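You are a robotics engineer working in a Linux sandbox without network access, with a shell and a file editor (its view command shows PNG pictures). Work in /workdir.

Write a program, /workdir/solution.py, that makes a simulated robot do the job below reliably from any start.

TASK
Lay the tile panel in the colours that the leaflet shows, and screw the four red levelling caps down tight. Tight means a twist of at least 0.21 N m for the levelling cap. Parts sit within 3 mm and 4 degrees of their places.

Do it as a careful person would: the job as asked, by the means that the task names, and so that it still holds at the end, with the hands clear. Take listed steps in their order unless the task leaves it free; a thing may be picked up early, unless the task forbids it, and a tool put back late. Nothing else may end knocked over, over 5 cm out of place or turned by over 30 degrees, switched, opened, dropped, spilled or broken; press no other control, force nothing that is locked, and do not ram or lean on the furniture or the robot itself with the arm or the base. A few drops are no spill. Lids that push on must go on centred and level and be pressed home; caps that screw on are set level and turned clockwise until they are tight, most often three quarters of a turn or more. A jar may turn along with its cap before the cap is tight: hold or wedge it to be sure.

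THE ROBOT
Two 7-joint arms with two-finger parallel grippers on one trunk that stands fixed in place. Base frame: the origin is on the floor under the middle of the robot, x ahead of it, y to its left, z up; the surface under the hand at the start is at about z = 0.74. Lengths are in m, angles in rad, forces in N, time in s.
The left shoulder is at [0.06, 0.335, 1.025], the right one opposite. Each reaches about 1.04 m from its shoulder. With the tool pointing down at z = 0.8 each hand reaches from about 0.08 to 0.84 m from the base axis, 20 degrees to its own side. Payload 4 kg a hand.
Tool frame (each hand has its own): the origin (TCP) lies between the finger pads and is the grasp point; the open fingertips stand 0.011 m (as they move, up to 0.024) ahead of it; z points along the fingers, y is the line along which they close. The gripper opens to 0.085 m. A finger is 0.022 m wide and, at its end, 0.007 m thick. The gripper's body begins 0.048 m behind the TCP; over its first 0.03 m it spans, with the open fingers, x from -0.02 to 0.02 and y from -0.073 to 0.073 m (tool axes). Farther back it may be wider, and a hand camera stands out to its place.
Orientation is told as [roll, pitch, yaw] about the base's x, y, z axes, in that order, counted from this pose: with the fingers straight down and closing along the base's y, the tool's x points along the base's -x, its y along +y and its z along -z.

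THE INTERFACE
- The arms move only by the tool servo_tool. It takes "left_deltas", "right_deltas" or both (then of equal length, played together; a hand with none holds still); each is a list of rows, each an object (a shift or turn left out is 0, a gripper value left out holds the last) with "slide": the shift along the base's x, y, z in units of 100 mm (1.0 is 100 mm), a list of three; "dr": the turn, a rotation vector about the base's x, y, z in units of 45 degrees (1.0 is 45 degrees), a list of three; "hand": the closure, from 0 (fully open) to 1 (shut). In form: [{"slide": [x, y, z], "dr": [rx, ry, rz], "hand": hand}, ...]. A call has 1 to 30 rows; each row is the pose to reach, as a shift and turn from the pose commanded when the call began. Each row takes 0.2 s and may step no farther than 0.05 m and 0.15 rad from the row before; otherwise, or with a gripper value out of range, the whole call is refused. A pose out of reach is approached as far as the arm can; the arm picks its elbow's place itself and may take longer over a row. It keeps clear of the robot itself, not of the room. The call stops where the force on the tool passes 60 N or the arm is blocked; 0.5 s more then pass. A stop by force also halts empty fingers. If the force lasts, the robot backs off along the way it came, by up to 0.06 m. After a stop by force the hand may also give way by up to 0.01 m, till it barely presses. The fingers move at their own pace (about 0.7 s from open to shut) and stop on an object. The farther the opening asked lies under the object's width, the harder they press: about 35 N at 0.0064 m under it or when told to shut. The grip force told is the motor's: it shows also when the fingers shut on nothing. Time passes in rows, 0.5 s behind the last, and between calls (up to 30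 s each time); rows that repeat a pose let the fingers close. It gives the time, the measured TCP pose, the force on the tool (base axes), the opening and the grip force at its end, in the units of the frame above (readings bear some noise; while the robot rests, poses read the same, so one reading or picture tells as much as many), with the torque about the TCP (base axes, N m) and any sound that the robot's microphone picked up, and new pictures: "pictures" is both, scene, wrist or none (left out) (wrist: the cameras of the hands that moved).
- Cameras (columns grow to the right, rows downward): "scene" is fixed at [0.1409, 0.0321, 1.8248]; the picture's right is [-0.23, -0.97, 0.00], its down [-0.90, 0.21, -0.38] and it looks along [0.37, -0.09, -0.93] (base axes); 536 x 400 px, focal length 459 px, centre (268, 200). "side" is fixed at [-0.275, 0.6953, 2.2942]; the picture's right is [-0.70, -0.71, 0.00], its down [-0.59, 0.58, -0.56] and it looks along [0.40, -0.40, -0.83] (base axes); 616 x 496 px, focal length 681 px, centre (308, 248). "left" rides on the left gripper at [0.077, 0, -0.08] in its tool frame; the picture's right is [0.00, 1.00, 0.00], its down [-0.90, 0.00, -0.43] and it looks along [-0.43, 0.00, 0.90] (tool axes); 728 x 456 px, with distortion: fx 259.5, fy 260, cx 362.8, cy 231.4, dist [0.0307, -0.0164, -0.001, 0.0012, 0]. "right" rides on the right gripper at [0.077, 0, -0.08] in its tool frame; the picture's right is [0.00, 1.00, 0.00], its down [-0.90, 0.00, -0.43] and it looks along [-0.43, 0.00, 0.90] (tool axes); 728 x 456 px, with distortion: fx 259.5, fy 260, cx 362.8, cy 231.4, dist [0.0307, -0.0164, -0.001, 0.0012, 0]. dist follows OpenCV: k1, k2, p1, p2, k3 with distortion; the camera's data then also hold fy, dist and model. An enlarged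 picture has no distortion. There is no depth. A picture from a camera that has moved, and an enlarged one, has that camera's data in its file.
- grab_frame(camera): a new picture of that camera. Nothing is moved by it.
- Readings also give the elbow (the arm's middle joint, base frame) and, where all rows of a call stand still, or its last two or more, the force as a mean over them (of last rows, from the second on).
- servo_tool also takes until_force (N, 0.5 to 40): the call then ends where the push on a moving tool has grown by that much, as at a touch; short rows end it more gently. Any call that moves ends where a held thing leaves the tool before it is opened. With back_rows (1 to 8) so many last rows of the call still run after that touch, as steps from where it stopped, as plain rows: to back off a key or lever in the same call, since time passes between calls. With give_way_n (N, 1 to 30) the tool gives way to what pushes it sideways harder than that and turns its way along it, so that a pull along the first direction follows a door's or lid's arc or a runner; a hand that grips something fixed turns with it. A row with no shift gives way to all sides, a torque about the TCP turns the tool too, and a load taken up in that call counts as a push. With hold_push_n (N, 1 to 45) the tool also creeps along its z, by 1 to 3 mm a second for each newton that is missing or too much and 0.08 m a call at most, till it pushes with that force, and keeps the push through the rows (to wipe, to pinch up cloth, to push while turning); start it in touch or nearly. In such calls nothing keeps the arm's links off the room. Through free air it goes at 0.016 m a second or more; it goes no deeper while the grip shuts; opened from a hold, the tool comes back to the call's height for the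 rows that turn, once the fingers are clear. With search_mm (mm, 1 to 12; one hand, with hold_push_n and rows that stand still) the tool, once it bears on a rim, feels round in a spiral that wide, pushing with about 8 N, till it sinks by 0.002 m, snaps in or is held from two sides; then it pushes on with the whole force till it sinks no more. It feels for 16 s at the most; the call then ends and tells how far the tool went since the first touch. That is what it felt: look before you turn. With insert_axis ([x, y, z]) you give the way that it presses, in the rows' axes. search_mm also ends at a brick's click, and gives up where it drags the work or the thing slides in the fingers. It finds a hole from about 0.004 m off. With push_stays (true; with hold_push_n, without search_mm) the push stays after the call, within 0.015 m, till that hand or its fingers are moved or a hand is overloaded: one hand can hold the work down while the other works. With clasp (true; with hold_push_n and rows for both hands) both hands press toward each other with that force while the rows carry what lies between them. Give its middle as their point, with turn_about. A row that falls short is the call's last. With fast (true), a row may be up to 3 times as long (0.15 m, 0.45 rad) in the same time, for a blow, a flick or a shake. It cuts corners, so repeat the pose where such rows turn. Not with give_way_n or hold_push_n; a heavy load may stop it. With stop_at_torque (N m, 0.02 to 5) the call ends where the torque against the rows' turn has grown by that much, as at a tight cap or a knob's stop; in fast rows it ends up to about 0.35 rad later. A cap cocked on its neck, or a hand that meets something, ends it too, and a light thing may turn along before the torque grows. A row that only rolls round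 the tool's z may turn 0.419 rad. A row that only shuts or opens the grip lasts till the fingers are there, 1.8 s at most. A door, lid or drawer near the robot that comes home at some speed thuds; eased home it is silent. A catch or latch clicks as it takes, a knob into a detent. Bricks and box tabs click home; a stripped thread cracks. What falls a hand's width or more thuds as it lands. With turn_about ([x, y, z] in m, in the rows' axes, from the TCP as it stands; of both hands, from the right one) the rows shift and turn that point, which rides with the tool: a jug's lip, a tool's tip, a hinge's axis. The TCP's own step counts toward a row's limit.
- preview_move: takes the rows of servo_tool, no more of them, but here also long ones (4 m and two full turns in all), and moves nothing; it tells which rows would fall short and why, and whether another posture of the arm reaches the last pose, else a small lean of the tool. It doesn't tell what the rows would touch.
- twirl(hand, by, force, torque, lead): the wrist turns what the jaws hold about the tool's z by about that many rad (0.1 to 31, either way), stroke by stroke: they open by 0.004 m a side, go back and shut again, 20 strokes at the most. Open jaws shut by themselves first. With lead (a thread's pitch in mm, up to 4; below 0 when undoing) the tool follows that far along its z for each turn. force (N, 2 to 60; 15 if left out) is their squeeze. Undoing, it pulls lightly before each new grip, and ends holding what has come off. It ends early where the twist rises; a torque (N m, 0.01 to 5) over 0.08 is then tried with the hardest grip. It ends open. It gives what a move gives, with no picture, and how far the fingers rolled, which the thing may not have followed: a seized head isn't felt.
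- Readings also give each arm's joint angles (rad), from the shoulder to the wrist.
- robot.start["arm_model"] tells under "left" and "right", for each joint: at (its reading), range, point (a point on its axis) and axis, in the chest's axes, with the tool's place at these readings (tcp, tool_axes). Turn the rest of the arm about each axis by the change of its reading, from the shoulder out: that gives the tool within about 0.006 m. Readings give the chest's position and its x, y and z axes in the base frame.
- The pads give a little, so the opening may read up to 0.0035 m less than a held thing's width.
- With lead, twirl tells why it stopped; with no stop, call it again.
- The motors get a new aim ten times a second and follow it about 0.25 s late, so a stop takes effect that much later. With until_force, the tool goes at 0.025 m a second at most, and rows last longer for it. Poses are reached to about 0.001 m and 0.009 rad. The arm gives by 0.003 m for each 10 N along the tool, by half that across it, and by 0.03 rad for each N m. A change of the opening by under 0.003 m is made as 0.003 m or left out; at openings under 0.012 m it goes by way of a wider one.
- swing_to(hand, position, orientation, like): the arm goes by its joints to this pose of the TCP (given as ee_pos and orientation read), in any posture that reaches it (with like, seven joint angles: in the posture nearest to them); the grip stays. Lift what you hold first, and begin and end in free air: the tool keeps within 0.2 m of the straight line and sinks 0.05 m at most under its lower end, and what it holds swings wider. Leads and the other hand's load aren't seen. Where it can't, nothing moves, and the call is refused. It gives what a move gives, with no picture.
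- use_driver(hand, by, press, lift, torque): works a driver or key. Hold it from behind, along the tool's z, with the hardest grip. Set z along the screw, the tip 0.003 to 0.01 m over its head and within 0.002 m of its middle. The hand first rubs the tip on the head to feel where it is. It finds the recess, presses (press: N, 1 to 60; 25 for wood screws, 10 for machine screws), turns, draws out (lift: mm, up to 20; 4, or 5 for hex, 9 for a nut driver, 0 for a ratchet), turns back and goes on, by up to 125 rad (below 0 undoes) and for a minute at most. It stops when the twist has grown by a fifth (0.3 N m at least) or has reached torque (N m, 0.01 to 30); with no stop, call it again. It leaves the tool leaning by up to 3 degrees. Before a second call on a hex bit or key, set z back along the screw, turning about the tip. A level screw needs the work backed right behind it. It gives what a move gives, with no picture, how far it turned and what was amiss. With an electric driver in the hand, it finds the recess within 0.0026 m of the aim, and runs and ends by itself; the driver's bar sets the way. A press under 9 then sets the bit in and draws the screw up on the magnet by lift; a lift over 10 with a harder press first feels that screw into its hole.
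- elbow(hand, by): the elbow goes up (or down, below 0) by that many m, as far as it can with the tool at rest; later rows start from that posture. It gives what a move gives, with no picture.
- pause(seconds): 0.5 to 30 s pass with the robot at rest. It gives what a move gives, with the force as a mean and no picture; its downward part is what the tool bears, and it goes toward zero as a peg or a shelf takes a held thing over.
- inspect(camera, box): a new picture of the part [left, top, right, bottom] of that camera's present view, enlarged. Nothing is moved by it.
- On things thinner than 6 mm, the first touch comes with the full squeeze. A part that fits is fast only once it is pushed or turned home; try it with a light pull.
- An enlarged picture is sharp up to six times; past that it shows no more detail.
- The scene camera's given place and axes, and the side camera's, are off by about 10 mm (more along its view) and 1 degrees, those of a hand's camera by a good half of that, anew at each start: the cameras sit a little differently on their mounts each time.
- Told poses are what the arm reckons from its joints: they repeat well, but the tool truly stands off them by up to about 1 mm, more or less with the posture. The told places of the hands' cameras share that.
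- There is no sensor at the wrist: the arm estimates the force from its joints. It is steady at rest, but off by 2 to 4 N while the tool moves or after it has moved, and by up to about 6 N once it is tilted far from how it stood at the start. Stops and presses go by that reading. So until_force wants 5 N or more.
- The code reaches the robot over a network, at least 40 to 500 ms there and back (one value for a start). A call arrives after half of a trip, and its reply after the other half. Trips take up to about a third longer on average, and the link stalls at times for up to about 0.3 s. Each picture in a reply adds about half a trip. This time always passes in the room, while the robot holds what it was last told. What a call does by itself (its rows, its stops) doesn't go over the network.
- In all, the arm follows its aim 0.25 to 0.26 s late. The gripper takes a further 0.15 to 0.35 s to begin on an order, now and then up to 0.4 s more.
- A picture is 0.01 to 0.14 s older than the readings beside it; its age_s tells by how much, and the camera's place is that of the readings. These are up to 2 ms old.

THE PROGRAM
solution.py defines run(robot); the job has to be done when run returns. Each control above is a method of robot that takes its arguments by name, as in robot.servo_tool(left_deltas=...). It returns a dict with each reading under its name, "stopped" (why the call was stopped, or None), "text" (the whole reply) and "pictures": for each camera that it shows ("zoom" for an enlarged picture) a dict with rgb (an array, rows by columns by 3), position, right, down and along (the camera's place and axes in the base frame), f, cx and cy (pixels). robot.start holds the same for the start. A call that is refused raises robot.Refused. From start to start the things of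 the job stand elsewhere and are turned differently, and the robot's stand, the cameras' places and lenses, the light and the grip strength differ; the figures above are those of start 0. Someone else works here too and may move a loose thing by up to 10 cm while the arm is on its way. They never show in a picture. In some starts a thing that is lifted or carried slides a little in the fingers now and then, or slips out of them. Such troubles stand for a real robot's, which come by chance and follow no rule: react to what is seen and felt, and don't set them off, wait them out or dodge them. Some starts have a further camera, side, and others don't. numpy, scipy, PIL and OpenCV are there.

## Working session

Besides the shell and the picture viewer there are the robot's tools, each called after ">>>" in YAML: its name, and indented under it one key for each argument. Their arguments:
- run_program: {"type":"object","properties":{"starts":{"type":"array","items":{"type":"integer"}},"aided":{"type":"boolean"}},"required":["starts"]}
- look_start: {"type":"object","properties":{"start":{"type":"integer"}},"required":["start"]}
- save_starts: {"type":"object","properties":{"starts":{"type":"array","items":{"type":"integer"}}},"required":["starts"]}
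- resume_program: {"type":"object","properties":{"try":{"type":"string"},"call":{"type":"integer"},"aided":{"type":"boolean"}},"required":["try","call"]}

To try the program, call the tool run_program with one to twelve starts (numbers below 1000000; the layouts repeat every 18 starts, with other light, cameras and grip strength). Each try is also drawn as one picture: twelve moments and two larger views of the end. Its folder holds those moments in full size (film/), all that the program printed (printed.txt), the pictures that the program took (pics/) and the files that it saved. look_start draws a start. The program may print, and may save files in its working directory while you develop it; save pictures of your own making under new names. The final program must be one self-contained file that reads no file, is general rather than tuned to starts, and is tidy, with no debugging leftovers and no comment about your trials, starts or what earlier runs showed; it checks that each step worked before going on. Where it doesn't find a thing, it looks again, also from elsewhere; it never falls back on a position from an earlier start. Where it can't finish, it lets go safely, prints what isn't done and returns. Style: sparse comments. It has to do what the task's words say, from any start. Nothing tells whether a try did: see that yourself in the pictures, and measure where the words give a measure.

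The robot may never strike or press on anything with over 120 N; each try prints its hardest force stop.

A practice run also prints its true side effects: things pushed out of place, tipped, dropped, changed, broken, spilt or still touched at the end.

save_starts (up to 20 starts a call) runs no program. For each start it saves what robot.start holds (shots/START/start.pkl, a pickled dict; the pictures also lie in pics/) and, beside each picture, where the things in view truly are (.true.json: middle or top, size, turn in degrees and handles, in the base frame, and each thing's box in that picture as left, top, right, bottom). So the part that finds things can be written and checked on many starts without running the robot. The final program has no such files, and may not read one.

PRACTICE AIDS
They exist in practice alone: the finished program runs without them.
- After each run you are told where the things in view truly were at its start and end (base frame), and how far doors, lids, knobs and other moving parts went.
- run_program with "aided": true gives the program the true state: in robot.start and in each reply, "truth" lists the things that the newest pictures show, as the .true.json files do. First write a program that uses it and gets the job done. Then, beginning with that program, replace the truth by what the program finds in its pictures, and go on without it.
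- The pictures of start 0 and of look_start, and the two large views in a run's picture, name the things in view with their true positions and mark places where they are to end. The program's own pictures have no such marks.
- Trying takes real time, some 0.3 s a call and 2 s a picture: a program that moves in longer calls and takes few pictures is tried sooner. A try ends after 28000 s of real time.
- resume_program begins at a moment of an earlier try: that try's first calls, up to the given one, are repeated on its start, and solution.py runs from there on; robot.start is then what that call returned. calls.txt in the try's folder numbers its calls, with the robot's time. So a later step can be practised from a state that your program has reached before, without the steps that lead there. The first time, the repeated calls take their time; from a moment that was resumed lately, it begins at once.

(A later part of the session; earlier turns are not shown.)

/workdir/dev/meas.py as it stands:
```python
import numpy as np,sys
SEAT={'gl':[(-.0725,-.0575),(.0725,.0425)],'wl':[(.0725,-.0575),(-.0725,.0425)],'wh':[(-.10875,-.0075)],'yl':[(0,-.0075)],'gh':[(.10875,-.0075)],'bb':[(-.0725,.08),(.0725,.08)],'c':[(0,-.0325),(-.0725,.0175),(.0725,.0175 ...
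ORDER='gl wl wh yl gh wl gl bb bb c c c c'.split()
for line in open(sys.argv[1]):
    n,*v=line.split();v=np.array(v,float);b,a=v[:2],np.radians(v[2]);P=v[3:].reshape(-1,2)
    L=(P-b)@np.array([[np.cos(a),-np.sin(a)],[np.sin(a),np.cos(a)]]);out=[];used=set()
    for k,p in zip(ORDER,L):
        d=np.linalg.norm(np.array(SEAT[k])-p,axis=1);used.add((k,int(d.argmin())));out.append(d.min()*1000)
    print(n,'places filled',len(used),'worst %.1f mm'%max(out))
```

```bash
cd /workdir; cat > dev/end49.txt <<'E'
30024 .535 .013 -89 .475 .085 .478 -.06 .524 .122 .526 .013 .529 -.095 .575 .086 .578 -.059 .616 -.057 .613 .088 .55 .086 .553 -.059 .502 .013 .602 .015
30025 .543 .08 167 .626 .12 .604 .023 .651 .063 .544 .087 .438 .112 .485 .152 .463 .055 .454 .018 .596 -.014 .55 .112 .61 .047 .528 .014 .468 .079
30026 .57 .098 -61 .484 .134 .572 .182 .511 .19 .563 .095 .616 -.001 .553 .007 .641 .055 .604 .2 .674 .072 .55 .17 .62 .043 .629 .131 .541 .083
30027 .598 .086 -82 .531 .151 .63 .164 .576 .194 .59 .085 .604 -.022 .55 .007 .649 .02 .667 .168 .686 .025 .664 .095 .624 .017 .605 .161 .565 .082
30028 .595 .007 -163 .648 .084 .677 -.011 .697 .047 .593 .015 .489 -.018 .509 .041 .538 -.055 .55 -.09 .689 -.047 .586 .039 .67 .012 .531 -.031 .615 -.057
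30029 .579 .07 174 .657 .119 .646 .02 .687 .065 .58 .078 .471 .09 .513 .135 .502 .036 .498 -.001 .642 -.017 .571 .003 .505 .061 .649 .045 .582 .102
30030 .69 .008 -89 .733 -.064 .731 .08 .681 .117 .682 .007 .683 -.101 .632 -.065 .631 .08 .77 -.064 .768 .081 .757 .008 .657 .007 .706 .08 .708 -.065
30031 .663 .086 -83 .714 .02 .695 .163 .641 .193 .655 .086 .669 -.023 .615 .007 .596 .15 .733 .168 .751 .025 .73 .095 .689 .016 .671 .16 .63 .082
30032 .478 -.01 -168 .416 -.065 .558 -.036 .583 .02 .477 -.002 .371 -.024 .395 .033 .538 .061 .423 -.102 .566 -.072 .411 -.041 .472 .022 .492 -.075 .553 -.012
E
python3 dev/meas.py dev/end49.txt
cat > dev/slips.py <<'E'
import glob,json,sys,numpy as np,os
for d in sorted(sum((glob.glob(f'runs/{r}_*') for r in sys.argv[1:]),[])):
    P=[]
    for f in sorted(glob.glob(d+'/pics/*.json')):
        n,c=os.path.basename(f)[:-5].split('_')[:2]
        if c not in('left','right') or int(n)==0: continue
        j=json.load(open(f));P.append((int(n),c,np.array(j['position']),j['along'][2]))
    out=[]
    for a,b in zip(P,P[1:]):
        if abs(b[2][2]-1.02)<0.008: out.append('search@%d(prev %d z%.3f)'%(b[0],a[0],a[2][2]-0.08))
        if abs(b[3])<0.6 and b[0]>60: out.append('turnover@%d'%b[0])
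    print(d[5:],len(P),' '.join(out))
E
python3 dev/slips.py 047 048 049; cmp solution.py final_048.py && echo same
```

```text
30024 places filled 13 worst 1.7 mm
30025 places filled 13 worst 0.8 mm
30026 places filled 13 worst 1.9 mm
30027 places filled 13 worst 1.9 mm
30028 places filled 13 worst 1.8 mm
30029 places filled 13 worst 1.4 mm
30030 places filled 13 worst 1.8 mm
30031 places filled 13 worst 1.4 mm
30032 places filled 13 worst 1.8 mm
047_start2049 90 search@221(prev 217 z0.827) search@326(prev 324 z0.839)
047_start3040 91 search@63(prev 60 z0.840)
047_start3102 80 search@263(prev 254 z0.839) turnover@279
048_start30015 69 
048_start30016 78 search@168(prev 166 z0.840)
048_start30017 69 
048_start30018 77 
048_start30019 81 search@404(prev 402 z0.841)
048_start30020 85 search@231(prev 222 z0.840) search@281(prev 277 z0.830)
048_start30021 78 
048_start30022 78 
048_start30023 75 
049_start30024 69 
049_start30025 75 search@141(prev 139 z0.840)
049_start30026 86 search@251(prev 247 z0.831)
049_start30027 84 search@98(prev 95 z0.840)
049_start30028 71 
049_start30029 77 search@96(prev 94 z0.839)
049_start30030 77 search@163(prev 158 z0.829)
049_start30031 82 
049_start30032 73 search@84(prev 79 z0.828)
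same
```

View /workdir/runs/049_start30031/film.png

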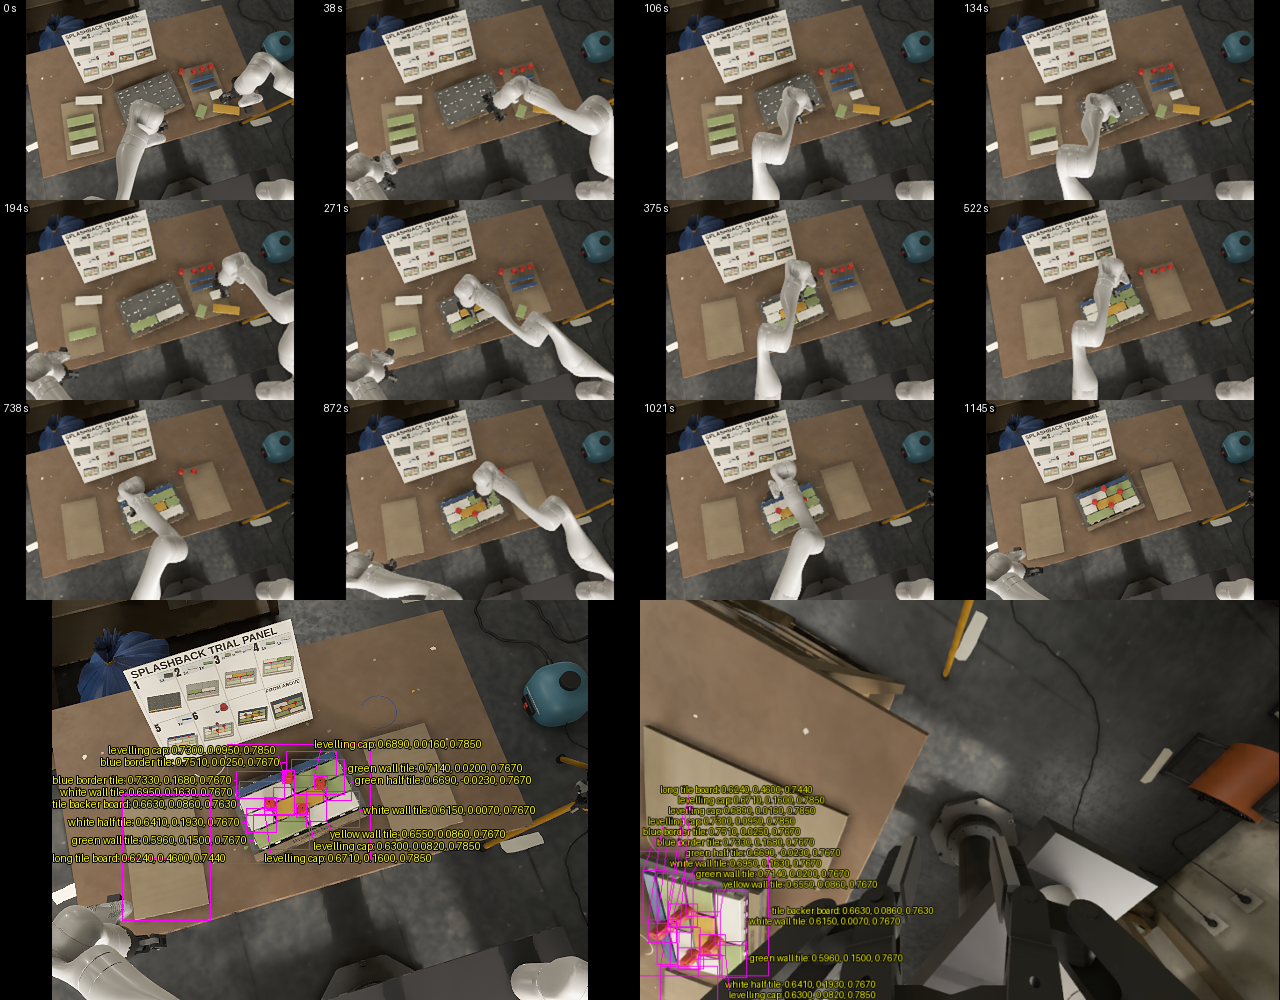

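```bash
cd /workdir; python3 - <<'E'
import cv2,numpy as np,glob
rows=[]
for d,a,b in (('048_start30020',222,231),('048_start30020',277,281),('049_start30026',247,251),('049_start30030',158,163),('049_start30032',79,84)):
    fs=sorted(glob.glob(f'runs/{d}/pics/*.png'));ix=[i for i,f in enumerate(fs) if int(f.split('/')[-1][:3]) in (a,b)]
    r=[]
    for f in (fs[ix[0]],fs[ix[-1]],fs[ix[-1]+1]):
        im=cv2.resize(cv2.imread(f),None,fx=.62,fy=.62,interpolation=cv2.INTER_AREA);cv2.putText(im,d[9:]+' '+f.split('/')[-1],(5,18),0,.55,(0,255,255),2);r.append(im)
    rows.append(np.hstack(r))
cv2.imwrite('dev/m2.png',np.vstack(rows))
E
```

```text
(no output)
```

View /workdir/dev/m2.png

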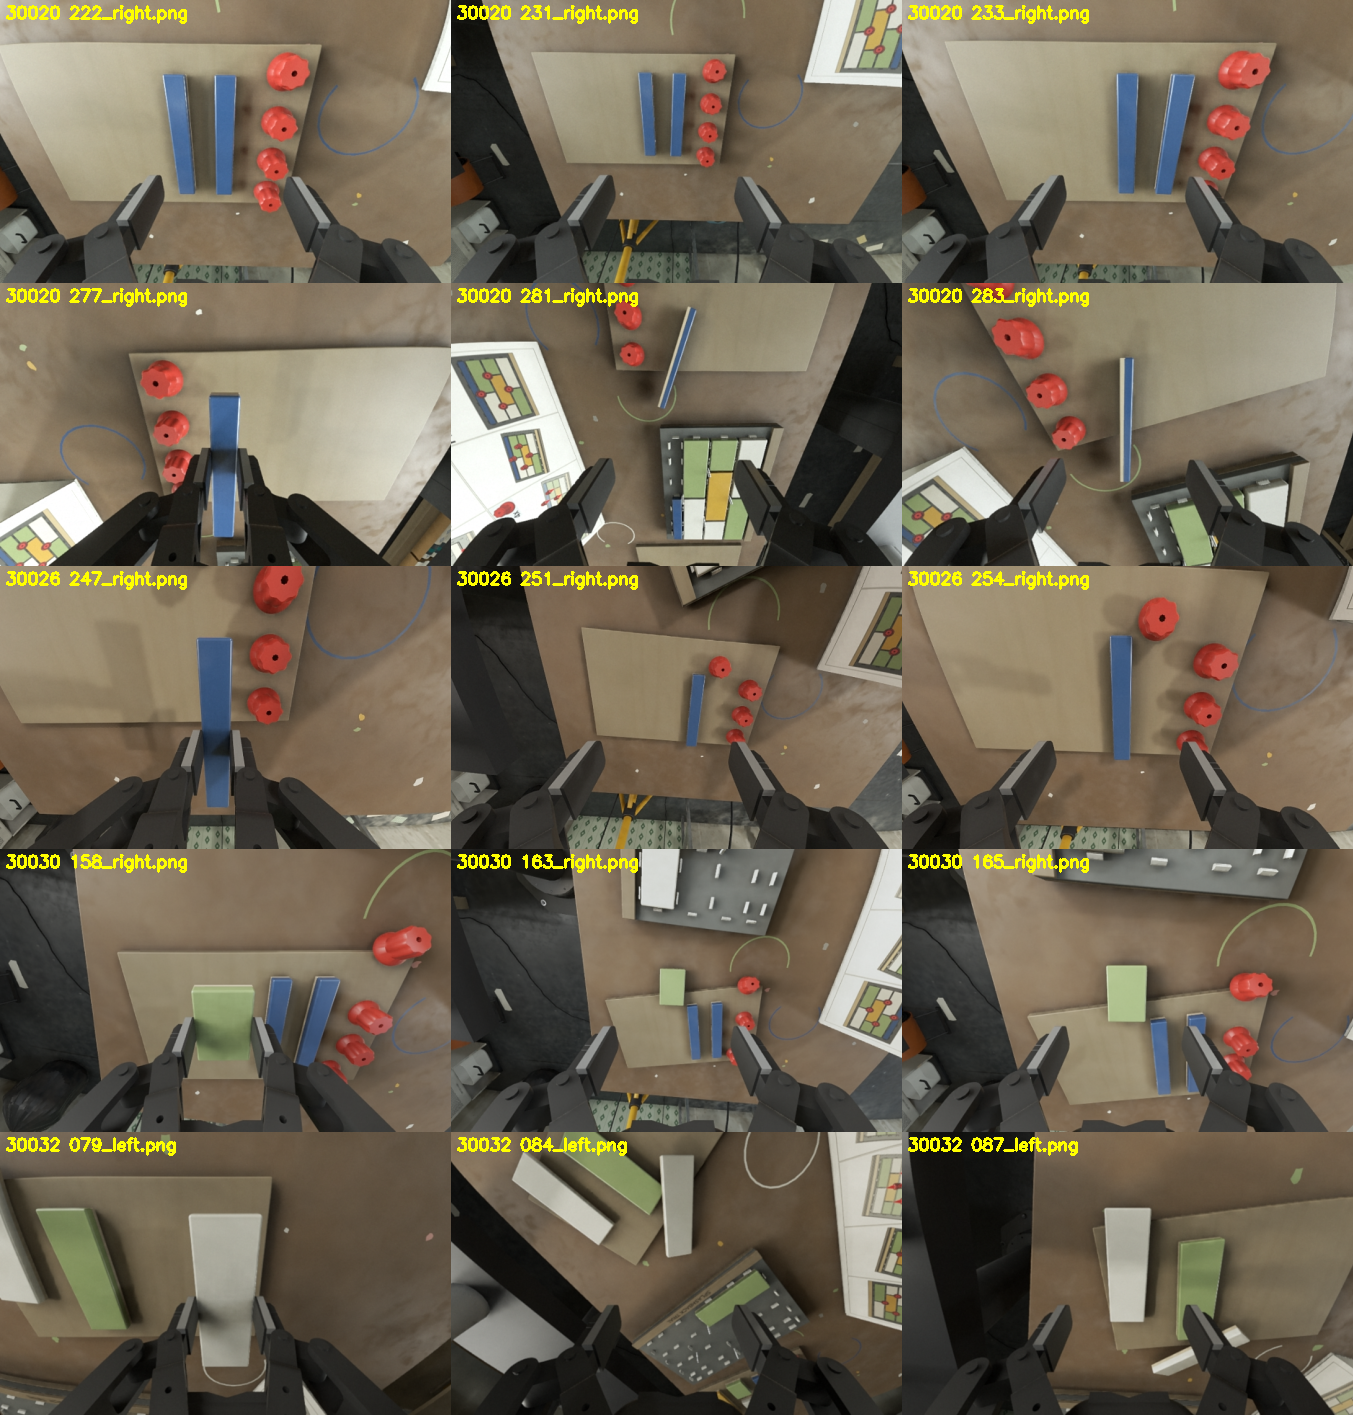

